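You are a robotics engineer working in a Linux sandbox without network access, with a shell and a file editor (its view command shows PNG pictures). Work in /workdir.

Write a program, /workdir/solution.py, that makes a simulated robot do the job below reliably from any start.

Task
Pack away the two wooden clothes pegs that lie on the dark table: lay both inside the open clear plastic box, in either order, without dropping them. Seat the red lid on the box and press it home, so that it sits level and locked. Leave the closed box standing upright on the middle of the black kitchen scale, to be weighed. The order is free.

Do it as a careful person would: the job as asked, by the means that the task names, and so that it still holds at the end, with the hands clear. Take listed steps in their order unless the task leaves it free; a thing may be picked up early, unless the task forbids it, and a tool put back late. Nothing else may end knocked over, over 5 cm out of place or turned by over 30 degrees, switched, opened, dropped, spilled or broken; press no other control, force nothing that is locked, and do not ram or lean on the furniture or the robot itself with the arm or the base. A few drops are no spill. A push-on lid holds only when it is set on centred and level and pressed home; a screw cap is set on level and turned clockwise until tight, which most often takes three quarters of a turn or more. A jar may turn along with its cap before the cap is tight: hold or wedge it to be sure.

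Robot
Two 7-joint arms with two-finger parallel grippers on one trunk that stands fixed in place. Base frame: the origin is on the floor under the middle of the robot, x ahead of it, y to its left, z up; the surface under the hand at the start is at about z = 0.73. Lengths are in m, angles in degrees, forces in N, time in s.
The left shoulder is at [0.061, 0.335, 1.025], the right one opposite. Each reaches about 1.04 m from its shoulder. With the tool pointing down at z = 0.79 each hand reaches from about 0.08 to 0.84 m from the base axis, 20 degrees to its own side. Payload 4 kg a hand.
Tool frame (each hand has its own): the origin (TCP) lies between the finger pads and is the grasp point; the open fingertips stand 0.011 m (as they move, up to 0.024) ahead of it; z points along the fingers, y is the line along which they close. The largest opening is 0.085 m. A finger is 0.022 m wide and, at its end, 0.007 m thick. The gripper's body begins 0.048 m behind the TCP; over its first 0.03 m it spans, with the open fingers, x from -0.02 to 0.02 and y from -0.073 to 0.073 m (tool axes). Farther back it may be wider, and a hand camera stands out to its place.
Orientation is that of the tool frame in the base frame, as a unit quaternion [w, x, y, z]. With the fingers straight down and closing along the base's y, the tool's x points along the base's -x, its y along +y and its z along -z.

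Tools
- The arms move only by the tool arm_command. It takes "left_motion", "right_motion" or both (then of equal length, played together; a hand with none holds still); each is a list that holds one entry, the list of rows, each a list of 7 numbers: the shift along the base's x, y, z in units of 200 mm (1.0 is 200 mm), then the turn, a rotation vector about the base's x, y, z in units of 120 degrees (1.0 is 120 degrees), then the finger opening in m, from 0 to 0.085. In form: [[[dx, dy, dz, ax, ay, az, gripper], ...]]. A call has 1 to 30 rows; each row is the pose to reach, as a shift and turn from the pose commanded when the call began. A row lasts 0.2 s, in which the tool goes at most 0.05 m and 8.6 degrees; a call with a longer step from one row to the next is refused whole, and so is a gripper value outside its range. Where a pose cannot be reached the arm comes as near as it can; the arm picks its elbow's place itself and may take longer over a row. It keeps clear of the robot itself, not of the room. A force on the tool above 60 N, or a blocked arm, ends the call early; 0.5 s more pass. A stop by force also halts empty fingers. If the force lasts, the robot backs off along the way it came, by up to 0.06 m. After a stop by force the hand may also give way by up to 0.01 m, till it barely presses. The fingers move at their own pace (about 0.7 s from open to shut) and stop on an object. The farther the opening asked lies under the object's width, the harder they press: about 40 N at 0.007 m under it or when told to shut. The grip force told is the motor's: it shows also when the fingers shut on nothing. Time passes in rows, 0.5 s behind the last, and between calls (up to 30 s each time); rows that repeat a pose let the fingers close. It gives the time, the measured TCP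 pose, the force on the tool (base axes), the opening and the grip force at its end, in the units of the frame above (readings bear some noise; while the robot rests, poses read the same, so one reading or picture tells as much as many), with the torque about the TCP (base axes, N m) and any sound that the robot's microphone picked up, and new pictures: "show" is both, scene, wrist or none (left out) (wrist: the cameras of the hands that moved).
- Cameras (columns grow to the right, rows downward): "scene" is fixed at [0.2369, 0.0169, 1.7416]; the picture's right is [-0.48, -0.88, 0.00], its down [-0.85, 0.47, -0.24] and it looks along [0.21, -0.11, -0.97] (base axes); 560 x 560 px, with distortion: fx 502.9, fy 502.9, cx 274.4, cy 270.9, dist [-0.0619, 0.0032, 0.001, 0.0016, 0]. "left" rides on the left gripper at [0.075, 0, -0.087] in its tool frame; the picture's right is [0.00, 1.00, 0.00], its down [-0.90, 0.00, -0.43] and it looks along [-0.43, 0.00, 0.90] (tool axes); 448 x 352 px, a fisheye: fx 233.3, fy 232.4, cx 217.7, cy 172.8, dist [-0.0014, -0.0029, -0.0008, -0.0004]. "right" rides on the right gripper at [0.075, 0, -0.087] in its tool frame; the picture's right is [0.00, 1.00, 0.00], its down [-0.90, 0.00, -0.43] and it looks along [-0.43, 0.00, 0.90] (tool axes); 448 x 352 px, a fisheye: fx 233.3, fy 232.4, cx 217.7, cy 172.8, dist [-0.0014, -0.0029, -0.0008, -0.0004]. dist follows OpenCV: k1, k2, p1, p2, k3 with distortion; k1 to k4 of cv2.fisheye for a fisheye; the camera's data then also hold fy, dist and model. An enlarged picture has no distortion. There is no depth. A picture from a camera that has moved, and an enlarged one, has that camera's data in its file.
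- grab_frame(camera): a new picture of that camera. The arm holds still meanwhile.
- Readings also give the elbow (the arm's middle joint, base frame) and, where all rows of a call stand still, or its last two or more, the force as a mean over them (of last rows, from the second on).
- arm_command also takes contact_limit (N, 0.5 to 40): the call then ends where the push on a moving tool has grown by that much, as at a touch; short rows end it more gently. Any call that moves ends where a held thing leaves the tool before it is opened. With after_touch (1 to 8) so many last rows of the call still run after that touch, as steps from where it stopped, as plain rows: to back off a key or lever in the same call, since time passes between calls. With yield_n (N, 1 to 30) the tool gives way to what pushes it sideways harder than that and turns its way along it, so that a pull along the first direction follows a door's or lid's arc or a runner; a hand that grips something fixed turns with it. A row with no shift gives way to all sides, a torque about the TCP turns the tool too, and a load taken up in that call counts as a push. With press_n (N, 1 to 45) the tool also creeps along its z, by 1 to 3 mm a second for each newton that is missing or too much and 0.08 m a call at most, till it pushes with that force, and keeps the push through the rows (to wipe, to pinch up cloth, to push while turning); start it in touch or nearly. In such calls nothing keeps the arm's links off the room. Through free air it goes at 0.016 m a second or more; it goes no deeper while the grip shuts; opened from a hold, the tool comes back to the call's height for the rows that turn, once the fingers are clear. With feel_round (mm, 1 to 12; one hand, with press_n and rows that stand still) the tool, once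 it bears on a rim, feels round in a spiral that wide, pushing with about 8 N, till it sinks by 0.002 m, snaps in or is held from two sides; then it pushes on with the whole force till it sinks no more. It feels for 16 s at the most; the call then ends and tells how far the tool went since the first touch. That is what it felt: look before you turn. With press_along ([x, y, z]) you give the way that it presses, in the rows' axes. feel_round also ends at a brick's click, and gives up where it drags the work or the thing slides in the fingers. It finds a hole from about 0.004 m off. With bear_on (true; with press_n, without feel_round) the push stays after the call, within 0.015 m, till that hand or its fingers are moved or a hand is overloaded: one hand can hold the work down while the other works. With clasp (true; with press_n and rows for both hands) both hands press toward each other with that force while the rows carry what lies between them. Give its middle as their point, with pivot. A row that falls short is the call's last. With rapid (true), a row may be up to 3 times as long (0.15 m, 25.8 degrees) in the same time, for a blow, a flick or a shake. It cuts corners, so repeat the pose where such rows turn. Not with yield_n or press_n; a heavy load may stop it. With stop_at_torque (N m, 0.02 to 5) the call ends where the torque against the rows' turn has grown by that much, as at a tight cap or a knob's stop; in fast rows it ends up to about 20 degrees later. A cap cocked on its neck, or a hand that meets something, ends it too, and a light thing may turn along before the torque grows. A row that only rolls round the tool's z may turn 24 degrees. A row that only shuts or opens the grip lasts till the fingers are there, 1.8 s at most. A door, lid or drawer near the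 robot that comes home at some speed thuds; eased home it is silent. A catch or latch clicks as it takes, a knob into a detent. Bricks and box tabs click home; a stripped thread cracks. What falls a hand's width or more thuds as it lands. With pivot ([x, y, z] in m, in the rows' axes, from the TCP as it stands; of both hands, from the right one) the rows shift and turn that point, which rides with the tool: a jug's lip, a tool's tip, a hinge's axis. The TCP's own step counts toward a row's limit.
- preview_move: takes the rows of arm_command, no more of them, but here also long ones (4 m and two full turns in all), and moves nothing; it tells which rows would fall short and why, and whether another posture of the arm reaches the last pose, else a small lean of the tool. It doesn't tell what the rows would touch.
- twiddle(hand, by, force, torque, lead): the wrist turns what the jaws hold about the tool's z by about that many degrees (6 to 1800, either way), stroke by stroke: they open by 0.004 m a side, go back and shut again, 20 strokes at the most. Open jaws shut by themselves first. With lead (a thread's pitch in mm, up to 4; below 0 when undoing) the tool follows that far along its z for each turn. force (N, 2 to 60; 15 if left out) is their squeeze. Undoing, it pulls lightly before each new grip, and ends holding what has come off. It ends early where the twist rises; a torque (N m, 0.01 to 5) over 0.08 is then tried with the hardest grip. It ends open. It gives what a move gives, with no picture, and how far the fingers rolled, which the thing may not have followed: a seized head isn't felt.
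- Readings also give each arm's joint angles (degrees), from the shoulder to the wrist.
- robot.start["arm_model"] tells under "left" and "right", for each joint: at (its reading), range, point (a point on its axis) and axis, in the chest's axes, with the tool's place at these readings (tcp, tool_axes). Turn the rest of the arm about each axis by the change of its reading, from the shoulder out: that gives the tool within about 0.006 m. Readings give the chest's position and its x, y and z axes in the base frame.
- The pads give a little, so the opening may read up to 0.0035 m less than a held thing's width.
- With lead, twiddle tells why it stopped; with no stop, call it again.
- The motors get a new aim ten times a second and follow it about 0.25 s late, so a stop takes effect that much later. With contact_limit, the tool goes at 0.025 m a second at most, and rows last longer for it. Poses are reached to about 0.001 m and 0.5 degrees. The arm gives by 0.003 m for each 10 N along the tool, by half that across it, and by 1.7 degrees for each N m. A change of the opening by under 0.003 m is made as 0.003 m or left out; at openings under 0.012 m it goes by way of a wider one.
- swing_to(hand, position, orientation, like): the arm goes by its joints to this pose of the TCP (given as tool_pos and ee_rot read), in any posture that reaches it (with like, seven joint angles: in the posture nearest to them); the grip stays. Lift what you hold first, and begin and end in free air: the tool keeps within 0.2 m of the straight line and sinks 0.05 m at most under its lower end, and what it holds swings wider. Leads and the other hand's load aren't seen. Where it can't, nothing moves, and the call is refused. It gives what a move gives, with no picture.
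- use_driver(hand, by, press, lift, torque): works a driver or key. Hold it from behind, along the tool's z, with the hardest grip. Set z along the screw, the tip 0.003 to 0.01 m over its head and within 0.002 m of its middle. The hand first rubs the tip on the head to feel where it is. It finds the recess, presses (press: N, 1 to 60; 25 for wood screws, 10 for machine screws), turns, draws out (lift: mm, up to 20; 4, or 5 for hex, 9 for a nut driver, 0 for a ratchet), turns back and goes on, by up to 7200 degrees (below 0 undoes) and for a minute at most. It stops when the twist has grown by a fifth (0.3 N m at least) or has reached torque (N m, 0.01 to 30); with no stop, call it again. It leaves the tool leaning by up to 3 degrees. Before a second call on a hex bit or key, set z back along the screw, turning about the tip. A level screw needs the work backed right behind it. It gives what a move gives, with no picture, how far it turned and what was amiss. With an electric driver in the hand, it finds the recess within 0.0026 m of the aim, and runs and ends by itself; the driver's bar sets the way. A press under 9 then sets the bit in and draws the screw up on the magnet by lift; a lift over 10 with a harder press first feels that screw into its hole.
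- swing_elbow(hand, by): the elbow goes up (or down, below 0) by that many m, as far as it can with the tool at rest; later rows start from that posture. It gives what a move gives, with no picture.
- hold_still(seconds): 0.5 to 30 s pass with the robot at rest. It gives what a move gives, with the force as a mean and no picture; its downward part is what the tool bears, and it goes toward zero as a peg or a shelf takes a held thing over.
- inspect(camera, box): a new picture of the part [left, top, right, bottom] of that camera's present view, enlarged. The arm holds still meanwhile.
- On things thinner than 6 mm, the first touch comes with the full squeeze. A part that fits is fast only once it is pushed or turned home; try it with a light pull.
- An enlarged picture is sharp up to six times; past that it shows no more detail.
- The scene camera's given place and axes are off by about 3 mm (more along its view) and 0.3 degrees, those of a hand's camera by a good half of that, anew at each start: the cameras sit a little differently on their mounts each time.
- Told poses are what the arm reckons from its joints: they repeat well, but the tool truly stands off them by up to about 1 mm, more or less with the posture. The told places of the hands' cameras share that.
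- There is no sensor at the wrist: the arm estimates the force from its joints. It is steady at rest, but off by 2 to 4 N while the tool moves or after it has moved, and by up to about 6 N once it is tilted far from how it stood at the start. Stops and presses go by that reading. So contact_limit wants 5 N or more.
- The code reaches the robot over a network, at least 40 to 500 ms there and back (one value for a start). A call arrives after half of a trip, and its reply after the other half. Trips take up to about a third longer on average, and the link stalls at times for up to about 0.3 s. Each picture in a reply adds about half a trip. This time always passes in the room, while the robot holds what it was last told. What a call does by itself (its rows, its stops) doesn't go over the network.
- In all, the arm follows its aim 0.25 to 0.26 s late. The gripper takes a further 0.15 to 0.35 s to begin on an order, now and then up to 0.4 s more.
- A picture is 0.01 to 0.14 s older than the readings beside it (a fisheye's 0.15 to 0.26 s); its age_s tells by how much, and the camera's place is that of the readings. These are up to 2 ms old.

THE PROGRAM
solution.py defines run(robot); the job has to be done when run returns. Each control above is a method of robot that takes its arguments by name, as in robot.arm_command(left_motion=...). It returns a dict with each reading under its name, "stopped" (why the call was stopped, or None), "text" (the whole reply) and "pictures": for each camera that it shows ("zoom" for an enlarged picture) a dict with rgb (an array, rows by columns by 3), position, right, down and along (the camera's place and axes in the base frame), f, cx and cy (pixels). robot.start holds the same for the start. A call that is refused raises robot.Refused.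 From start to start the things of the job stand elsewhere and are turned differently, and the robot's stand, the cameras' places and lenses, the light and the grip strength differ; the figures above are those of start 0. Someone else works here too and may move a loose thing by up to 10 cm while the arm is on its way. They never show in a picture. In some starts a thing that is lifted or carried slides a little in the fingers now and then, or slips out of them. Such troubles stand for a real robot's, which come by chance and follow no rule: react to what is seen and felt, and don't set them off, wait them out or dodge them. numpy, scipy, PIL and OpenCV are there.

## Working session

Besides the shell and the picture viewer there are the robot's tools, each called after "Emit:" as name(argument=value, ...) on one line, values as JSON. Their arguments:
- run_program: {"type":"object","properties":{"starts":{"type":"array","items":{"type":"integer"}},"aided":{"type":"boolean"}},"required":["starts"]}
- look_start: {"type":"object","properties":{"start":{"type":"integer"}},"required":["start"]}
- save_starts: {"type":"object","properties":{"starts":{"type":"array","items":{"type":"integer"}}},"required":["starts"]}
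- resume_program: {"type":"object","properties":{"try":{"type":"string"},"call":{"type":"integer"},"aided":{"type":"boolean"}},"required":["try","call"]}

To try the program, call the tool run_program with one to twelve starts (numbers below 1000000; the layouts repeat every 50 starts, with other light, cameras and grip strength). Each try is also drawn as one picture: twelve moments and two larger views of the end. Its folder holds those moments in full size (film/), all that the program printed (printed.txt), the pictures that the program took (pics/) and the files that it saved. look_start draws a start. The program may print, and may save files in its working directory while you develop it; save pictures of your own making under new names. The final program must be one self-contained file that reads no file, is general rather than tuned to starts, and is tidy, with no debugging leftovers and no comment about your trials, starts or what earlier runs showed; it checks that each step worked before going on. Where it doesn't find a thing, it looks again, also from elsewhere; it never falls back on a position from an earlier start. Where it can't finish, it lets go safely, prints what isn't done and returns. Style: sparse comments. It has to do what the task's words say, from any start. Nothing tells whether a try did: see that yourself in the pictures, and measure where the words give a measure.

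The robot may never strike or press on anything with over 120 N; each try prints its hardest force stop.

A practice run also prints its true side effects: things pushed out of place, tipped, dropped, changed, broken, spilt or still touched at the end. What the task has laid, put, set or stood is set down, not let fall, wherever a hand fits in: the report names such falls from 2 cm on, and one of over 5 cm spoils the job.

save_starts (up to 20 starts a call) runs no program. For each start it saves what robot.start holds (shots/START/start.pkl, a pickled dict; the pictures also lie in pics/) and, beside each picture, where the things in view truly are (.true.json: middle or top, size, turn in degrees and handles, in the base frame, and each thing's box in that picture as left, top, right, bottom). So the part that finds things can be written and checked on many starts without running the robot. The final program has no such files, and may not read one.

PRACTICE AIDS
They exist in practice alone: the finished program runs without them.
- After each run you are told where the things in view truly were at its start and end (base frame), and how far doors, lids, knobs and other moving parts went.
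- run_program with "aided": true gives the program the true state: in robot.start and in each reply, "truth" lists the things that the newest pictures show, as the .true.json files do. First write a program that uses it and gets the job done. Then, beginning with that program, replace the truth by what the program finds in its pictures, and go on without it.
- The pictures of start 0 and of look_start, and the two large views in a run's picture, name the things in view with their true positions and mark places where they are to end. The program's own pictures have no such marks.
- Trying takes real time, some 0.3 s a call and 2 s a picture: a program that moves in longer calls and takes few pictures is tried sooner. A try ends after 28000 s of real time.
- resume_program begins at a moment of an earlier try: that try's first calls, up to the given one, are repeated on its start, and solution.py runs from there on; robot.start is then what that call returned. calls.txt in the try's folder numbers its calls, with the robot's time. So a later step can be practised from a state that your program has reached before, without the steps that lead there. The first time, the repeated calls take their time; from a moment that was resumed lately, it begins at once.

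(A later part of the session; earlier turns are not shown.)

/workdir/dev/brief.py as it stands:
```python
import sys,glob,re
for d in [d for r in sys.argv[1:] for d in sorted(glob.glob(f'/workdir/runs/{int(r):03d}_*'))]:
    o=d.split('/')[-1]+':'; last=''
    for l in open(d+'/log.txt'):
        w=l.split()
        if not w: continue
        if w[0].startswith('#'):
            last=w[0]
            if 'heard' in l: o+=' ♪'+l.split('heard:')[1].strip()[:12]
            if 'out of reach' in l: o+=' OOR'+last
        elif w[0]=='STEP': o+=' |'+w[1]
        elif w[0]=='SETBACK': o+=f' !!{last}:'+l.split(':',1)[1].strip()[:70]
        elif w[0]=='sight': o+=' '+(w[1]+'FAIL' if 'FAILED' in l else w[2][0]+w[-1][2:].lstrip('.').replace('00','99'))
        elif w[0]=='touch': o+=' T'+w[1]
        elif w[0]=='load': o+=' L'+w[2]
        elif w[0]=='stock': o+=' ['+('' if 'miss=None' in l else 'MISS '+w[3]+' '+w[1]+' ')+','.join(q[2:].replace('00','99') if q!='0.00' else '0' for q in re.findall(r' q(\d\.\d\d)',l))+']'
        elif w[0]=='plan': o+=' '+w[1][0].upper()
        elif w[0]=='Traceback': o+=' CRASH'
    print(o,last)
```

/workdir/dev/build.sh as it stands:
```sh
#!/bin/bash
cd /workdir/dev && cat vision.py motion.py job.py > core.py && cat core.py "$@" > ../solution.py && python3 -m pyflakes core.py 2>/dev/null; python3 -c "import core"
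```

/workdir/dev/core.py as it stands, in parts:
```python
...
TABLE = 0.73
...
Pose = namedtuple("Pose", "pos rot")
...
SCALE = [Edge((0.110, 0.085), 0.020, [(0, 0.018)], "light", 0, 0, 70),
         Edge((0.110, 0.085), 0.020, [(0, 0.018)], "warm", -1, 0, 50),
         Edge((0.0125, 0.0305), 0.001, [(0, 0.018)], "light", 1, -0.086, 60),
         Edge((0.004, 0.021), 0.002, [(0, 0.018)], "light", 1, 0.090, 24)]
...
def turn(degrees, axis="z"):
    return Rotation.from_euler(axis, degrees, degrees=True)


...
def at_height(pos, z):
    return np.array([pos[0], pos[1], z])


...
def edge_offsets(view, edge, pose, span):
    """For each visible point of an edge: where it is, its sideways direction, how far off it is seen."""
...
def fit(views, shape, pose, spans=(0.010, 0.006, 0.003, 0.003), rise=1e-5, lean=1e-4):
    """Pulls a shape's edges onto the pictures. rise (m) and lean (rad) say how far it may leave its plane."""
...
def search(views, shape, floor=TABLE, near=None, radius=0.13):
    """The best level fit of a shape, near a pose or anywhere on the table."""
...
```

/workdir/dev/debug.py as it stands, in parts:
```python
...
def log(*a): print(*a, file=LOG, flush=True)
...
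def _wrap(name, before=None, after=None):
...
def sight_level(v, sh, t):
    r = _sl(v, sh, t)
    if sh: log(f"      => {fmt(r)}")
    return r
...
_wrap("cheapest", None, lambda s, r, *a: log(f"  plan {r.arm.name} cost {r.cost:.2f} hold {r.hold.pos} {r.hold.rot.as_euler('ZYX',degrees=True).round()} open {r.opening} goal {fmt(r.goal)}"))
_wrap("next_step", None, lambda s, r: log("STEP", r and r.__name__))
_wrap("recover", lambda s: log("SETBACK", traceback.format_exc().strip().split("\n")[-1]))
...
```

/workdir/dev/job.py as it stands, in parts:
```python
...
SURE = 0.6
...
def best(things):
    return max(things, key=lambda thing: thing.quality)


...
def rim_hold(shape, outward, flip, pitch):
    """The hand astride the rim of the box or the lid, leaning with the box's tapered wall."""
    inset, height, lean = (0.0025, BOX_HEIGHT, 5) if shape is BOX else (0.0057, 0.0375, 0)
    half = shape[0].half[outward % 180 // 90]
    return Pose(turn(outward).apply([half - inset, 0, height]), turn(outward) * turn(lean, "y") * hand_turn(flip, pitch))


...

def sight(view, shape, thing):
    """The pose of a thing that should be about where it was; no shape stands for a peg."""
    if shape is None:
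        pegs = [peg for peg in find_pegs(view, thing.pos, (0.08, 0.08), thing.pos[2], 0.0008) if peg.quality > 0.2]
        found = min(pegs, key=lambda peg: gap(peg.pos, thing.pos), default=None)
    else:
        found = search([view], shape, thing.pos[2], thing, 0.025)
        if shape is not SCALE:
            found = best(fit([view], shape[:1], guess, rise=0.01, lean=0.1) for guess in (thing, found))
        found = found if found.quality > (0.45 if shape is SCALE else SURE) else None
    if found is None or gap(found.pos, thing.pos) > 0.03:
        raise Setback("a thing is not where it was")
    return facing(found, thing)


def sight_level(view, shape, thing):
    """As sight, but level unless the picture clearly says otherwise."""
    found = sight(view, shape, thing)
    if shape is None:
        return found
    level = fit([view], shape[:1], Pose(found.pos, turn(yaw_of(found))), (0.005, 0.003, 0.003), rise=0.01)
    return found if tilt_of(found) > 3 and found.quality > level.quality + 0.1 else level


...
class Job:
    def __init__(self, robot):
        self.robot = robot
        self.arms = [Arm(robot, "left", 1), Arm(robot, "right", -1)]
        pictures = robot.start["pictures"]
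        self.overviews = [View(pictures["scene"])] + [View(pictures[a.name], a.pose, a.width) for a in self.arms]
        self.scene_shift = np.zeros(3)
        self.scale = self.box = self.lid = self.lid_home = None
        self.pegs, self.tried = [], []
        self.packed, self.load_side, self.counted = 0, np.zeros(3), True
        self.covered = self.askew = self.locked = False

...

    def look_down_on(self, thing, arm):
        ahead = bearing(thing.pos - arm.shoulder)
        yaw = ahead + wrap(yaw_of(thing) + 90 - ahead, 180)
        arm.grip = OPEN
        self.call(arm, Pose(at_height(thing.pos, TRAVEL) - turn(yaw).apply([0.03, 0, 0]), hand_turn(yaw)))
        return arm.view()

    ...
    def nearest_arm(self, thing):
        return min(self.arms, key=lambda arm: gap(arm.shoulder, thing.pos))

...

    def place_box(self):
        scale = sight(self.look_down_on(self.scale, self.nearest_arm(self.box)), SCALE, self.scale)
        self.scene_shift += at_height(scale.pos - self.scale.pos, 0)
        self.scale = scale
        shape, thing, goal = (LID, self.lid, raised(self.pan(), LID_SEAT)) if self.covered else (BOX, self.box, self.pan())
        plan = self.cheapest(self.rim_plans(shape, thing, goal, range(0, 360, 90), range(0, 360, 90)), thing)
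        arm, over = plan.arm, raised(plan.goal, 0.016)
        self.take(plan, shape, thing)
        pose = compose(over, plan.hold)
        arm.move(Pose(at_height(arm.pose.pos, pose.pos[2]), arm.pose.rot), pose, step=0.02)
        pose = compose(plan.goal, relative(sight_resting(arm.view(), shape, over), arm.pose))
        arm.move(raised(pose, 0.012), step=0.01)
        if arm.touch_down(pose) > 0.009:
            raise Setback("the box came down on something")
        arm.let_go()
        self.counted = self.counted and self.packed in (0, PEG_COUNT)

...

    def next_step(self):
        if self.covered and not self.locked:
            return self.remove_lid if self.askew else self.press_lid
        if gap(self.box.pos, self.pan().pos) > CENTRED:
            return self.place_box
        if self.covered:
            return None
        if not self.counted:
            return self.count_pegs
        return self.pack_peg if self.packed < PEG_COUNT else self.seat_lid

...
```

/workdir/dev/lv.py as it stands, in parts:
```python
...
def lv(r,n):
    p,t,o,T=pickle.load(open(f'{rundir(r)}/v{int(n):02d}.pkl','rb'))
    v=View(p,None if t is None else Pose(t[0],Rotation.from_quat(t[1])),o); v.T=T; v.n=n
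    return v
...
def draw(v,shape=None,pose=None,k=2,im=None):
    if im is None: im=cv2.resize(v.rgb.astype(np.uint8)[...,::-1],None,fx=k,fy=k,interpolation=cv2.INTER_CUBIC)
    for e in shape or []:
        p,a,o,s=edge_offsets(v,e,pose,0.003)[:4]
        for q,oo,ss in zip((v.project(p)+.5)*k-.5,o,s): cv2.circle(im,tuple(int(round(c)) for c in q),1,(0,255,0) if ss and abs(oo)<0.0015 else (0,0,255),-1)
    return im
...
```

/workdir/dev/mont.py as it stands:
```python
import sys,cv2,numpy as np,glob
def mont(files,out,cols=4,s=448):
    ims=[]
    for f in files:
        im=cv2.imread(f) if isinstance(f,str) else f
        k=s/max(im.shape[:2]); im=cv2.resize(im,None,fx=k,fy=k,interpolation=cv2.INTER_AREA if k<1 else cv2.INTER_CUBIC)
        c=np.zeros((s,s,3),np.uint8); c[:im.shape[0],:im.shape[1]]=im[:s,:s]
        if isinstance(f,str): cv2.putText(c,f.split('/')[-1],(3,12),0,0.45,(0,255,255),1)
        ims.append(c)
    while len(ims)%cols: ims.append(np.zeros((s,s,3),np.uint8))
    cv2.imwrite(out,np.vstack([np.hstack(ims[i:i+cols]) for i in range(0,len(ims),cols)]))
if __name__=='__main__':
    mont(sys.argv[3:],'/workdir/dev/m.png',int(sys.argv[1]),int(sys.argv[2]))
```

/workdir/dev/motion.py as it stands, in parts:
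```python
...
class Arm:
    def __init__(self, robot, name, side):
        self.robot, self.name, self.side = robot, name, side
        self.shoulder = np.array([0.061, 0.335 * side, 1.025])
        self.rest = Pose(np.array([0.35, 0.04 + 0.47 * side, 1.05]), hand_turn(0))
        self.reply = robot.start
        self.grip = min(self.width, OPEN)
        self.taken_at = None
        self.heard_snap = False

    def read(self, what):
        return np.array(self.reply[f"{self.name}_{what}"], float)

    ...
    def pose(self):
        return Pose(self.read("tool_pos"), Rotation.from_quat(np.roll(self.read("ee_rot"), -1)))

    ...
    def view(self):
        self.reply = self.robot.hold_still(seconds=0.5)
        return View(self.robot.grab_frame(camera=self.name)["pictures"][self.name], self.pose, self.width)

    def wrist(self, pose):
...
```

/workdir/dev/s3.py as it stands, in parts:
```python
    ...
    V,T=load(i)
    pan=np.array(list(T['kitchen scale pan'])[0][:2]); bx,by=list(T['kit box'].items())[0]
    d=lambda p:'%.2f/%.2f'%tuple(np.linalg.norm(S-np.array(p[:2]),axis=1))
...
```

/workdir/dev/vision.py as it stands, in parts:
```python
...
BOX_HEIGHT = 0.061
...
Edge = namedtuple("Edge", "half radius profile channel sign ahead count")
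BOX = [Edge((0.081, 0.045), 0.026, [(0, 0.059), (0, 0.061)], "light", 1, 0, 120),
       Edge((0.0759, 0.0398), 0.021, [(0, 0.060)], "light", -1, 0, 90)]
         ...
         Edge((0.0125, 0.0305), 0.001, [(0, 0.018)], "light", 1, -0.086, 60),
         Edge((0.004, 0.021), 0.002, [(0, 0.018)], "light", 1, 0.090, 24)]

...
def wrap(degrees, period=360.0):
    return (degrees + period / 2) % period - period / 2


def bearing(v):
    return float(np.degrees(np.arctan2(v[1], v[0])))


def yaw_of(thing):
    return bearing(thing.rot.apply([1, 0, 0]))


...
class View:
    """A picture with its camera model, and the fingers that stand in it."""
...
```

```bash
cd /workdir/dev && cat > errs.py <<'E'
import sys,glob,re,numpy as np
for d in [d for r in sys.argv[1:] for d in sorted(glob.glob(f'/workdir/runs/{int(r):03d}_*'))]:
    o=d.split('/')[-1]+':'; T=[]; L=open(d+'/log.txt').read().split('\n'); h=''
    for i,l in enumerate(L):
        if l.startswith('  #'): h=l.split()[2]
        if 'TRUE' in l: T=[(n,np.array(eval(c)),float(y),int(t)) for n,c,y,t in re.findall(r'(\w+)(\[.*?\]) y(\S+) t(\d+)',l)]
        m=re.match(r'\s+sight (v\d+) (box|lid) ',l)
        if m and 'FAILED' not in l:
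            if '=>' in L[i+1]: l=L[i+1]
            p=np.array(re.search(r'\[(.*?)\]',l)[1].split(),float); y=float(re.search(r' y(\S+)',l)[1])
            for n,c,ty,tt in T:
                if n==m[2]: o+=f" {h}{n[0]}({','.join('%.0f'%e for e in (p-c+[0,0,0.0303 if n=='box' else 0.0083])*1e3)}|{(y-ty+90)%180-90:.0f}{'t%d'%tt if tt else ''})"
    print(o)
E
python3 errs.py 12 13; grep -ho '"name": "kit box", "centre": [^]]*], "size": [^]]*]' ../shots/*/pics/000_scene.true.json | sed 's/.*size//' | sort | uniq -c
```

```text
012_start1: rb(-0,1,-4|-0) rb(0,-0,-2|-0) rb(0,-0,-2|0) rb(-0,1,-3|-0t2) rb(0,1,-2|-0) rb(1,1,-3|0)
012_start26: rb(-0,-1,-3|0) rb(-0,-1,-1|0) rb(-0,-2,-1|0) rb(-1,0,-3|-0t2) rb(1,-1,-2|0) rb(1,0,-3|-0) rb(0,-1,-3|-0) rb(1,-0,-3|-0) ll(4,4,-1|0) ll(3,4,-1|-0) ll(3,3,-1|-0) ll(3,3,-1|0) lb(3,4,-2|0) ll(4,-2,-2|-0) ll(5,-2,-2|1)
013_start1: rb(1,1,-3|-0) rb(-0,1,-3|-1) rb(0,0,-2|-0) rb(0,0,-1|-0) rb(0,1,-3|-1t2)
013_start11: rb(2,-2,-3|1) rb(1,-2,-2|1) rb(1,-2,-2|0) rb(2,0,-3|0t2)
013_start16: rb(-2,-3,-5|0) rb(-1,-3,-4|0) rb(-1,-3,-4|0) rb(-2,2,-7|-0t2)
013_start2: rb(1,-0,-4|-0) rb(1,-0,-4|-0) rb(0,-0,-4|-0) rb(-0,-0,-6|-0t2)
     50 ": [0.162, 0.09, 0.061]
```

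```bash
cd /workdir/dev && cat > t.py <<'E'
from lv import *
ims=[]
for r in ('12/1','12/26','13/11','13/16','13/2'):
    v=lv(r,4); t=[x for x in v.T if x['name']=='kitchen scale'][0]
    T=Pose(at_height(t['centre'],TABLE),turn(0))
    f=fit([v],SCALE,T,rise=0.01)
    o=f'{r} {((f.pos-T.pos)*1e3).round(1)} q{f.quality:.2f} '
    for e in SCALE:
        p,a,off,s=edge_offsets(v,e,f,0.004); o+=f'| {s.mean():.2f} {np.percentile(off[s],[20,50,80]).round(4)*1e3}'
    print(o)
    ims.append(draw(v,SCALE,f,3)[:800,250:1050])
mont(ims[2:],'m.png',3,520)
E
python3 t.py
```

```text
12/1 [-1.1  0.4 -3.3] q0.84 | 0.93 [-0.9 -0.3  0.4]| 0.88 [-1.1 -0.3  0.2]| 0.98 [-0.4 -0.1  0.3]| 1.00 [-1.7 -1.  -0.6]
12/26 [ 0.   0.2 -2.7] q0.83 | 0.73 [-1.  -0.4  0.1]| 0.94 [-0.4 -0.2  0.2]| 1.00 [-0.4 -0.   0.3]| 1.00 [-1.2 -0.7  0.1]
13/11 [-1.1  0.9 -2.6] q0.78 | 0.61 [-1.  -0.5  0.3]| 0.98 [-0.7 -0.2  0.4]| 1.00 [-0.3 -0.   0.3]| 1.00 [-1.4 -0.6  0.2]
13/16 [-2.3 -3.1 -5.5] q0.85 | 0.79 [-1.2 -0.2  0.1]| 0.98 [-0.9 -0.1  0.4]| 1.00 [-0.1  0.1  0.3]| 0.96 [-1.1 -0.6 -0. ]
13/2 [-2.   0.8 -4.1] q0.79 | 0.67 [-1.5 -0.3  0.1]| 0.92 [-0.6 -0.2  0.5]| 1.00 [-0.3 -0.1  0.2]| 1.00 [-1.2 -0.7  0.2]
```

View /workdir/dev/m.png

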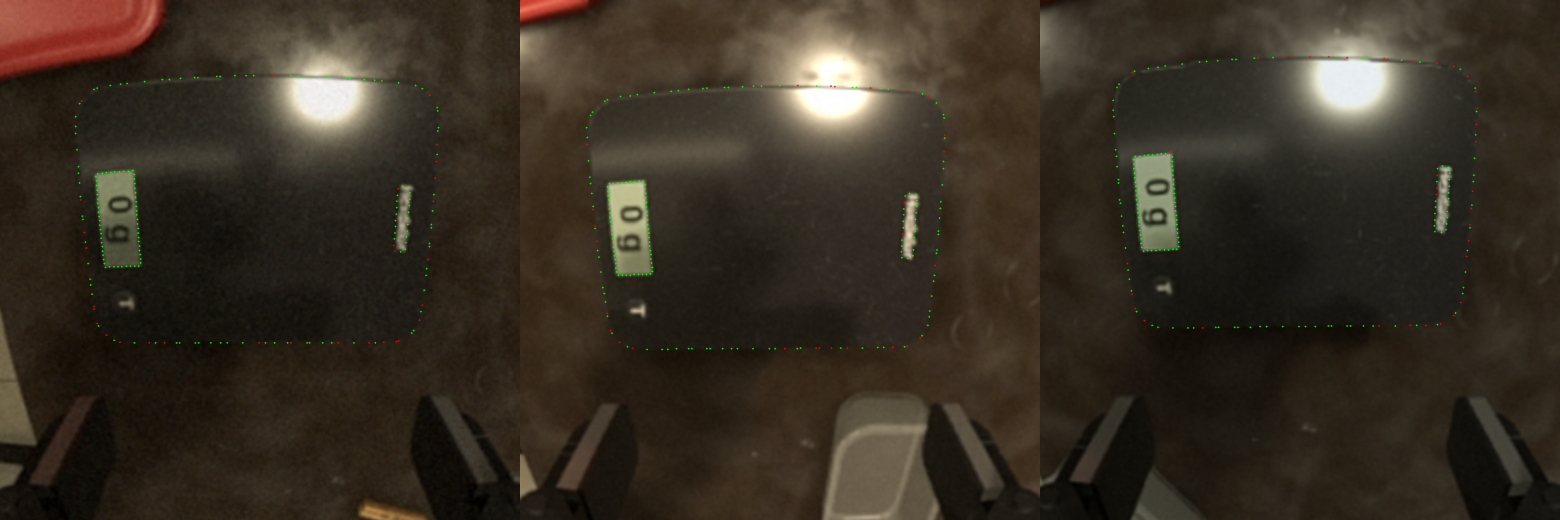

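```bash
cd /workdir/dev && python3 - <<'E'
s=open('vision.py').read()
s=s.replace('''Edge((0.004, 0.021), 0.002,''','''Edge((0.0035, 0.0205), 0.002,''')
open('vision.py','w').write(s)
s=open('motion.py').read()
s=s.replace('''        self.taken_at = None
        self.heard_snap''','''        self.camera_shift = np.zeros(3)
        self.taken_at = None
        self.heard_snap''')
s=s.replace('''        return View(self.robot.grab_frame(camera=self.name)["pictures"][self.name], self.pose, self.width)
''','''        view = View(self.robot.grab_frame(camera=self.name)["pictures"][self.name], self.pose, self.width)
        view.eye += self.pose.rot.apply(self.camera_shift)
        return view
''')
open('motion.py','w').write(s)
s=open('job.py').read()
s=s.replace('''        if shape is not SCALE:
            found = best(fit([view], shape[:1], guess, rise=0.01, lean=0.1) for guess in (thing, found))
        found = found if found.quality > (0.45 if shape is SCALE else SURE) else None
''','''        found = best(fit([view], close_up(shape), guess, rise=0.01, lean=0.1) for guess in (thing, found))
        found = found if found.quality > 0.55 else None
''')
s=s.replace('level = fit([view], shape[:1],','level = fit([view], close_up(shape),')
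s=s.replace('''def sight(view''','''def close_up(shape):
    """The edges that stay crisp from nearby."""
    return BOX[:1] if shape is BOX else shape


def sight(view''')
s=s.replace('(0.0025, BOX_HEIGHT, 5)','(0.0025, BOX_HEIGHT, 6.5)')
s=s.replace('''    def look_down_on(self, thing, arm):
        ahead = bearing(thing.pos - arm.shoulder)
        yaw = ahead + wrap(yaw_of(thing) + 90 - ahead, 180)
''','''    def look_down_on(self, thing, arm, twist=None):
        ahead = bearing(thing.pos - arm.shoulder)
        yaw = ahead + (twist or wrap(yaw_of(thing) + 90 - ahead, 180))
''')
s=s.replace('''    def place_box(self):
        scale = sight(self.look_down_on(self.scale, self.nearest_arm(self.box)), SCALE, self.scale)
        self.scene_shift += at_height(scale.pos - self.scale.pos, 0)
        self.scale = scale
''','''    def calibrate(self):
        """Finds how the cameras truly sit, from looks at the scale with each hand turned both ways."""
        shifts = []
        for arm in self.arms:
            slopes, errors = [], []
            for twist in (-70, 70):
                seen = sight_level(self.look_down_on(self.scale, arm, twist), SCALE, self.scale)
                slopes.append(np.c_[arm.pose.rot.as_matrix(), -np.eye(3, 2)])
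                errors.append(self.scale.pos - seen.pos)
            solution = np.linalg.lstsq(np.vstack(slopes), np.concatenate(errors), rcond=None)[0]
            arm.camera_shift += np.clip(solution[:3], -0.009, 0.009)
            shifts.append(at_height(solution[3:], 0))
        self.scene_shift += np.mean(shifts, 0)
        self.calibrated = True

    def place_box(self):
''')
s=s.replace('self.covered = self.askew = self.locked = False','self.calibrated = self.covered = self.askew = self.locked = False')
s=s.replace('''    def next_step(self):
''','''    def next_step(self):
        if not self.calibrated:
            return self.calibrate
''')
open('job.py','w').write(s)
s=open('debug.py').read()
s=s.replace('_wrap("next_step"','_wrap("calibrate", None, lambda s, r: log("  calib", *[a.camera_shift for a in s.arms], s.scene_shift))\n_wrap("next_step"')
open('debug.py','w').write(s)
E
./build.sh debug.py
```

```text
(no output)
```

Emit:
run_program(starts=[1], aided=true)

```text
start 1: the program ran to its end; ended at 255 s after 129 calls; force stops 0; side effects: none; picture: runs/014_start1/film.png
truly, at the start (base frame, m): clothes peg middle [0.36, -0.086, 0.735], turned -165.0 degrees; kit box middle [0.569, -0.237, 0.76], turned 43.0 degrees; clothes peg middle [0.581, -0.375, 0.735], turned -76.0 degrees; kitchen scale pan top [0.42, 0.03, 0.748], turned -90.0 degrees; kitchen scale middle [0.402, 0.03, 0.739], turned -90.0 degrees; kitchen scale tare button middle [0.316, -0.025, 0.749], slid to -0.0 (shut 0.0, open 0.002); white spray button middle [0.612, -0.455, 0.839], slid to -0.0 (shut 0.0, open 0.005); white spray head middle [0.612, -0.455, 0.807], turned 70.0 degrees; lid middle [0.36, 0.23, 0.738], turned 180.0 degrees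; white-topped spray bottle middle [0.612, -0.455, 0.777], turned 70.0 degrees; pink spray button middle [0.682, -0.482, 0.837], slid to -0.0 (shut 0.0, open 0.005); dip tube of the white head middle [0.612, -0.451, 0.756], turned to -0.1 degrees (shut -32.0, open 32.0); pink spray head middle [0.682, -0.482, 0.805], turned -140.0 degrees; purple spray button middle [0.739, -0.473, 0.837], slid to -0.0 (shut 0.0, open 0.005); blue spray button middle [0.522, 0.35, 0.837], slid to -0.0 (shut 0.0, open 0.005); pink-topped spray bottle middle [0.682, -0.482, 0.776], turned -140.0 degrees
truly, at the end (base frame, m): clothes peg middle [0.44, 0.034, 0.757], turned -135.0 degrees; kit box middle [0.42, 0.034, 0.778], turned -2.0 degrees; clothes peg middle [0.404, 0.036, 0.757], turned -135.0 degrees; kitchen scale pan top [0.42, 0.03, 0.748], turned -90.0 degrees; blue spray button middle [0.522, 0.35, 0.837], slid to -0.0 (shut 0.0, open 0.005); blue spray head middle [0.522, 0.35, 0.805], turned 0.0 degrees; white spray button middle [0.612, -0.455, 0.839], slid to -0.0 (shut 0.0, open 0.005); white spray head middle [0.612, -0.455, 0.807], turned 70.0 degrees; blue-topped spray bottle middle [0.522, 0.35, 0.776], turned 0.0 degrees; green spray button middle [0.632, 0.37, 0.839], slid to -0.0 (shut 0.0, open 0.005); white-topped spray bottle middle [0.612, -0.455, 0.777], turned 70.0 degrees; green spray head middle [0.632, 0.37, 0.807], turned -120.0 degrees; dip tube of the white head middle [0.612, -0.451, 0.756], turned to -0.1 degrees (shut -32.0, open 32.0); pink spray button middle [0.682, -0.482, 0.837], slid to -0.0 (shut 0.0, open 0.005); pink spray head middle [0.682, -0.482, 0.805], turned -140.0 degrees; sponge middle [0.64, 0.52, 0.746]
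truly, parts that move: kitchen scale tare button slides from 0 (shut) to 2 (open) mm: -0 at the start, -0 to -0 on the way, -0 at the end; white spray button slides from 0 (shut) to 5 (open) mm: -0 at the start, -0 to -0 on the way, -0 at the end; pink spray button slides from 0 (shut) to 5 (open) mm: -0 at the start, -0 to -0 on the way, -0 at the end; dip tube of the white head turns from -32 (shut) to 32 (open) degrees: -0.1 at the start, -0.1 to -0.1 on the way, -0.1 at the end; purple spray button slides from 0 (shut) to 5 (open) mm: -0 at the start, -0 to -0 on the way, -0 at the end; blue spray button slides from 0 (shut) to 5 (open) mm: -0 at the start, -0 to -0 on the way, -0 at the end; green spray button slides from 0 (shut) to 5 (open) mm: -0 at the start, -0 to -0 on the way, -0 at the end; dip tube of the green head turns from -32 (shut) to 32 (open) degrees: -0.1 at the start, -0.1 to -0.1 on the way, -0.1 at the end
Done.
```

```bash
cd /workdir/dev && python3 brief.py 14; python3 errs.py 14; grep calib ../runs/014_start1/log.txt
```

```text
014_start1: [74,99,93,90,87] |calibrate s83 s82 s79 s81 [76,99,87,89,87] |place_box R b98 b94 b88 b76 T-0.5 [77,82,96,90,86] |pack_peg R p99 p97 p90 b99 T-1.3 b93 L1.10 [73,84,93,88] |pack_peg R p99 p97 p99 b85 T2.4 b93 L2.08 [73,83,91] |seat_lid L l99 l99 T-0.3 l99 l78 b93 T-0.6 [60,96] |press_lid l99 l97 T-0.5 ♪snap [58,93] |None #128
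014_start1: rb(0,0,-0|-0) rb(0,-0,1|-0) rb(1,-1,1|0) rb(-0,-0,1|-0) rb(0,-0,0|-0) rb(1,0,-0|-0) rb(0,1,-0|-0) rb(0,1,0|-0) ll(0,1,0|0) ll(-0,1,0|0) ll(-0,1,0|-0) ll(-0,1,-1|-0t1) lb(-0,1,0|-0) ll(-0,2,-0|-0) ll(1,2,-0|0)
STEP calibrate
  calib [-0.0006  0.0012  0.0003] [-0.0002 -0.     -0.0027] [-0.0108  0.003   0.    ]
```

Emit:
run_program(starts=[2,3,11,16], aided=true)

```text
start 2: the program ran to its end; ended at 327 s after 158 calls; force stops 0; side effects: none; picture: runs/015_start2/film.png
truly, at the start (base frame, m): clothes peg middle [0.943, -0.024, 0.735], turned 114.0 degrees; kit box middle [0.361, -0.28, 0.76], turned -58.0 degrees; clothes peg middle [0.717, -0.006, 0.735], turned 87.0 degrees; kitchen scale pan top [0.528, -0.02, 0.748], turned -90.0 degrees; white spray button middle [0.562, -0.505, 0.839], slid to -0.0 (shut 0.0, open 0.005); kitchen scale middle [0.51, -0.02, 0.739], turned -90.0 degrees; white spray head middle [0.562, -0.505, 0.807], turned 70.0 degrees; kitchen scale tare button middle [0.424, -0.075, 0.749], slid to -0.0 (shut 0.0, open 0.002); blue spray button middle [0.63, 0.3, 0.837], slid to -0.0 (shut 0.0, open 0.005); lid middle [0.31, 0.18, 0.738], turned 180.0 degrees; blue spray head middle [0.63, 0.3, 0.805], turned 0.0 degrees; pink spray button middle [0.632, -0.532, 0.837], slid to -0.0 (shut 0.0, open 0.005); white-topped spray bottle middle [0.562, -0.505, 0.777], turned 70.0 degrees; pink spray head middle [0.632, -0.532, 0.805], turned -140.0 degrees; dip tube of the white head middle [0.562, -0.501, 0.756], turned to -0.1 degrees (shut -32.0, open 32.0); blue-topped spray bottle middle [0.63, 0.3, 0.776], turned 0.0 degrees
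truly, at the end (base frame, m): clothes peg middle [0.551, -0.014, 0.757], turned -134.0 degrees; kit box middle [0.53, -0.015, 0.778], turned -2.0 degrees; clothes peg middle [0.509, -0.016, 0.757], turned -130.0 degrees; kitchen scale pan top [0.528, -0.02, 0.748], turned -90.0 degrees; white spray button middle [0.562, -0.505, 0.839], slid to -0.0 (shut 0.0, open 0.005); white spray head middle [0.562, -0.505, 0.807], turned 70.0 degrees; white-topped spray bottle middle [0.562, -0.505, 0.777], turned 70.0 degrees; pink spray button middle [0.632, -0.532, 0.837], slid to -0.0 (shut 0.0, open 0.005); pink spray head middle [0.632, -0.532, 0.805], turned -140.0 degrees; sponge middle [0.59, 0.47, 0.746]; blue spray button middle [0.63, 0.3, 0.837], slid to -0.0 (shut 0.0, open 0.005); pink-topped spray bottle middle [0.632, -0.532, 0.776], turned -140.0 degrees; blue spray head middle [0.63, 0.3, 0.805], turned 0.0 degrees; purple spray head middle [0.689, -0.523, 0.805], turned -30.0 degrees; dip tube of the pink head middle [0.635, -0.53, 0.756], turned to -0.1 degrees (shut -32.0, open 32.0); blue-topped spray bottle middle [0.63, 0.3, 0.776], turned 0.0 degrees
truly, parts that move: white spray button slides from 0 (shut) to 5 (open) mm: -0 at the start, -0 to -0 on the way, -0 at the end; kitchen scale tare button slides from 0 (shut) to 2 (open) mm: -0 at the start, -0 to -0 on the way, -0 at the end; blue spray button slides from 0 (shut) to 5 (open) mm: -0 at the start, -0 to -0 on the way, -0 at the end; pink spray button slides from 0 (shut) to 5 (open) mm: -0 at the start, -0 to -0 on the way, -0 at the end; dip tube of the white head turns from -32 (shut) to 32 (open) degrees: -0.1 at the start, -0.1 to -0.1 on the way, -0.1 at the end; purple spray button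 slides from 0 (shut) to 5 (open) mm: -0 at the start, -0 to -0 on the way, -0 at the end; dip tube of the pink head turns from -32 (shut) to 32 (open) degrees: -0.1 at the start, -0.1 to -0.1 on the way, -0.1 at the end; green spray button slides from 0 (shut) to 5 (open) mm: -0 at the start, -0 to -0 on the way, -0 at the end
Setback: a thing is not where it was
Done.

start 3: the program ran to its end; ended at 348 s after 167 calls; force stops 0; side effects: none; picture: runs/015_start3/film.png
truly, at the start (base frame, m): clothes peg middle [0.607, 0.023, 0.735], turned 175.0 degrees; kit box middle [0.444, -0.227, 0.76], turned 151.0 degrees; clothes peg middle [0.612, -0.283, 0.735], turned -159.0 degrees; kitchen scale pan top [0.464, 0.03, 0.748], turned -90.0 degrees; kitchen scale middle [0.446, 0.03, 0.739], turned -90.0 degrees; kitchen scale tare button middle [0.36, -0.025, 0.749], slid to -0.0 (shut 0.0, open 0.002); lid middle [0.41, 0.23, 0.738], turned 180.0 degrees; blue spray button middle [0.566, 0.35, 0.837], slid to -0.0 (shut 0.0, open 0.005); white spray button middle [0.662, -0.455, 0.839], slid to -0.0 (shut 0.0, open 0.005); blue spray head middle [0.566, 0.35, 0.805], turned 0.0 degrees; white spray head middle [0.662, -0.455, 0.807], turned 70.0 degrees; blue-topped spray bottle middle [0.566, 0.35, 0.776], turned 0.0 degrees; white-topped spray bottle middle [0.662, -0.455, 0.777], turned 70.0 degrees; green spray button middle [0.676, 0.37, 0.839], slid to -0.0 (shut 0.0, open 0.005); dip tube of the white head middle [0.662, -0.451, 0.756], turned to -0.1 degrees (shut -32.0, open 32.0); pink spray button middle [0.732, -0.482, 0.837], slid to -0.0 (shut 0.0, open 0.005)
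truly, at the end (base frame, m): clothes peg middle [0.459, 0.026, 0.757], turned -132.0 degrees; kit box middle [0.474, 0.024, 0.778], turned 179.0 degrees; clothes peg middle [0.612, -0.283, 0.735], turned 155.0 degrees; kitchen scale pan top [0.464, 0.03, 0.748], turned -90.0 degrees; white spray head middle [0.662, -0.455, 0.807], turned 70.0 degrees; white spray button middle [0.662, -0.455, 0.839], slid to -0.0 (shut 0.0, open 0.005); white-topped spray bottle middle [0.662, -0.455, 0.777], turned 70.0 degrees; dip tube of the white head middle [0.662, -0.451, 0.756], turned to -0.1 degrees (shut -32.0, open 32.0); pink spray head middle [0.732, -0.482, 0.805], turned -140.0 degrees; pink-topped spray bottle middle [0.732, -0.482, 0.776], turned -140.0 degrees; dip tube of the pink head middle [0.735, -0.48, 0.756], turned to -0.1 degrees (shut -32.0, open 32.0); purple-topped spray bottle middle [0.789, -0.473, 0.776], turned -30.0 degrees; blue spray button middle [0.566, 0.35, 0.837], slid to -0.0 (shut 0.0, open 0.005); blue spray head middle [0.566, 0.35, 0.805], turned 0.0 degrees; solution bottle middle [0.894, -0.489, 0.808], turned 160.0 degrees; teal cap middle [0.894, -0.489, 0.883], turned 160.0 degrees
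truly, parts that move: kitchen scale tare button slides from 0 (shut) to 2 (open) mm: -0 at the start, -0 to -0 on the way, -0 at the end; blue spray button slides from 0 (shut) to 5 (open) mm: -0 at the start, -0 to -0 on the way, -0 at the end; white spray button slides from 0 (shut) to 5 (open) mm: -0 at the start, -0 to -0 on the way, -0 at the end; green spray button slides from 0 (shut) to 5 (open) mm: -0 at the start, -0 to -0 on the way, -0 at the end; dip tube of the white head turns from -32 (shut) to 32 (open) degrees: -0.1 at the start, -0.1 to -0.1 on the way, -0.1 at the end; pink spray button slides from 0 (shut) to 5 (open) mm: -0 at the start, -0 to -0 on the way, -0 at the end; dip tube of the green head turns from -32 (shut) to 32 (open) degrees: -0.1 at the start, -0.1 to -0.1 on the way, -0.1 at the end; dip tube of the pink head turns from -32 (shut) to 32 (open) degrees: -0.1 at the start, -0.1 to -0.1 on the way, -0.1 at the end
Setback: the right hand fell short of its aim
Setback: the right hand fell short of its aim
Setback: the right hand fell short of its aim
Setback: the right hand fell short of its aim
Not done.

start 11: the program ran to its end; ended at 414 s after 179 calls; force stops 0; side effects: none; picture: runs/015_start11/film.png
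truly, at the start (base frame, m): clothes peg middle [0.965, 0.117, 0.735], turned 167.0 degrees; kit box middle [0.797, -0.182, 0.76], turned -77.0 degrees; clothes peg middle [0.675, -0.147, 0.735], turned 156.0 degrees; kitchen scale pan top [0.568, 0.127, 0.748], turned -90.0 degrees; kitchen scale middle [0.55, 0.127, 0.739], turned -90.0 degrees; kitchen scale tare button middle [0.464, 0.072, 0.749], slid to -0.0 (shut 0.0, open 0.002); white spray button middle [0.662, -0.405, 0.839], slid to -0.0 (shut 0.0, open 0.005); lid middle [0.41, 0.28, 0.738], turned 180.0 degrees; white spray head middle [0.662, -0.405, 0.807], turned 70.0 degrees; white-topped spray bottle middle [0.662, -0.405, 0.777], turned 70.0 degrees; blue spray button middle [0.67, 0.447, 0.837], slid to -0.0 (shut 0.0, open 0.005); dip tube of the white head middle [0.662, -0.401, 0.756], turned to -0.1 degrees (shut -32.0, open 32.0); pink spray button middle [0.732, -0.432, 0.837], slid to -0.0 (shut 0.0, open 0.005); blue spray head middle [0.67, 0.447, 0.805], turned 0.0 degrees; pink spray head middle [0.732, -0.432, 0.805], turned -140.0 degrees; blue-topped spray bottle middle [0.67, 0.447, 0.776], turned 0.0 degrees
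truly, at the end (base frame, m): kit box middle [0.566, 0.126, 0.778], turned -92.0 degrees; clothes peg middle [0.566, 0.105, 0.757], turned 136.0 degrees; kitchen scale pan top [0.568, 0.127, 0.748], turned -90.0 degrees; white spray button middle [0.662, -0.405, 0.839], slid to -0.0 (shut 0.0, open 0.005); white spray head middle [0.662, -0.405, 0.807], turned 70.0 degrees; blue spray button middle [0.67, 0.447, 0.837], slid to -0.0 (shut 0.0, open 0.005); blue spray head middle [0.67, 0.447, 0.805], turned 0.0 degrees; white-topped spray bottle middle [0.662, -0.405, 0.777], turned 70.0 degrees; dip tube of the white head middle [0.662, -0.401, 0.756], turned to -0.1 degrees (shut -32.0, open 32.0); blue-topped spray bottle middle [0.67, 0.447, 0.776], turned 0.0 degrees; pink spray button middle [0.732, -0.432, 0.837], slid to -0.0 (shut 0.0, open 0.005); pink spray head middle [0.732, -0.432, 0.805], turned -140.0 degrees
truly, parts that move: kitchen scale tare button slides from 0 (shut) to 2 (open) mm: -0 at the start, -0 to -0 on the way, -0 at the end; white spray button slides from 0 (shut) to 5 (open) mm: -0 at the start, -0 to -0 on the way, -0 at the end; blue spray button slides from 0 (shut) to 5 (open) mm: -0 at the start, -0 to -0 on the way, -0 at the end; dip tube of the white head turns from -32 (shut) to 32 (open) degrees: -0.1 at the start, -0.1 to -0.1 on the way, -0.1 at the end; pink spray button slides from 0 (shut) to 5 (open) mm: -0 at the start, -0 to -0 on the way, -0 at the end; purple spray button slides from 0 (shut) to 5 (open) mm: -0 at the start, -0 to -0 on the way, -0 at the end; green spray button slides from 0 (shut) to 5 (open) mm: -0 at the start, -0 to -0 on the way, -0 at the end; dip tube of the green head turns from -32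 (shut) to 32 (open) degrees: -0.1 at the start, -0.1 to -0.1 on the way, -0.1 at the end
Setback: a thing is not where it was
Setback: a thing is not where it was
Setback: a thing is not where it was
Done.

start 16: the program ran to its end; ended at 312 s after 147 calls; force stops 0; side effects: none; picture: runs/015_start16/film.png
truly, at the start (base frame, m): clothes peg middle [0.912, -0.155, 0.735], turned -48.0 degrees; kit box middle [0.573, -0.223, 0.76], turned 86.0 degrees; clothes peg middle [0.585, -0.408, 0.735], turned -68.0 degrees; kitchen scale pan top [0.505, -0.02, 0.748], turned -90.0 degrees; white spray button middle [0.562, -0.505, 0.839], slid to -0.0 (shut 0.0, open 0.005); white spray head middle [0.562, -0.505, 0.807], turned 70.0 degrees; kitchen scale middle [0.487, -0.02, 0.739], turned -90.0 degrees; kitchen scale tare button middle [0.401, -0.075, 0.749], slid to -0.0 (shut 0.0, open 0.002); blue spray button middle [0.607, 0.3, 0.837], slid to -0.0 (shut 0.0, open 0.005); blue spray head middle [0.607, 0.3, 0.805], turned 0.0 degrees; lid middle [0.31, 0.18, 0.738], turned 180.0 degrees; pink spray button middle [0.632, -0.532, 0.837], slid to -0.0 (shut 0.0, open 0.005); white-topped spray bottle middle [0.562, -0.505, 0.777], turned 70.0 degrees; dip tube of the white head middle [0.562, -0.501, 0.756], turned to -0.1 degrees (shut -32.0, open 32.0); pink spray head middle [0.632, -0.532, 0.805], turned -140.0 degrees; purple spray button middle [0.689, -0.523, 0.837], slid to -0.0 (shut 0.0, open 0.005)
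truly, at the end (base frame, m): clothes peg middle [0.525, -0.015, 0.757], turned 49.0 degrees; kit box middle [0.505, -0.016, 0.778], turned 0.0 degrees; clothes peg middle [0.487, -0.015, 0.757], turned 51.0 degrees; kitchen scale pan top [0.505, -0.02, 0.748], turned -90.0 degrees; white spray button middle [0.562, -0.505, 0.839], slid to -0.0 (shut 0.0, open 0.005); white spray head middle [0.562, -0.505, 0.807], turned 70.0 degrees; white-topped spray bottle middle [0.562, -0.505, 0.777], turned 70.0 degrees; pink spray button middle [0.632, -0.532, 0.837], slid to -0.0 (shut 0.0, open 0.005); dip tube of the white head middle [0.562, -0.501, 0.756], turned to -0.1 degrees (shut -32.0, open 32.0); pink spray head middle [0.632, -0.532, 0.805], turned -140.0 degrees; sponge middle [0.59, 0.47, 0.746]; blue spray button middle [0.607, 0.3, 0.837], slid to -0.0 (shut 0.0, open 0.005); blue spray head middle [0.607, 0.3, 0.805], turned 0.0 degrees; purple spray button middle [0.689, -0.523, 0.837], slid to -0.0 (shut 0.0, open 0.005); pink-topped spray bottle middle [0.632, -0.532, 0.776], turned -140.0 degrees; purple spray head middle [0.689, -0.523, 0.805], turned -30.0 degrees
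truly, parts that move: white spray button slides from 0 (shut) to 5 (open) mm: -0 at the start, -0 to -0 on the way, -0 at the end; kitchen scale tare button slides from 0 (shut) to 2 (open) mm: -0 at the start, -0 to -0 on the way, -0 at the end; blue spray button slides from 0 (shut) to 5 (open) mm: -0 at the start, -0 to -0 on the way, -0 at the end; pink spray button slides from 0 (shut) to 5 (open) mm: -0 at the start, -0 to -0 on the way, -0 at the end; dip tube of the white head turns from -32 (shut) to 32 (open) degrees: -0.1 at the start, -0.1 to -0.1 on the way, -0.1 at the end; purple spray button slides from 0 (shut) to 5 (open) mm: -0 at the start, -0 to -0 on the way, -0 at the end; green spray button slides from 0 (shut) to 5 (open) mm: -0 at the start, -0 to -0 on the way, -0 at the end; dip tube of the green head turns from -32 (shut) to 32 (open) degrees: -0.1 at the start, -0.1 to -0.1 on the way, -0.1 at the end
Done.
```

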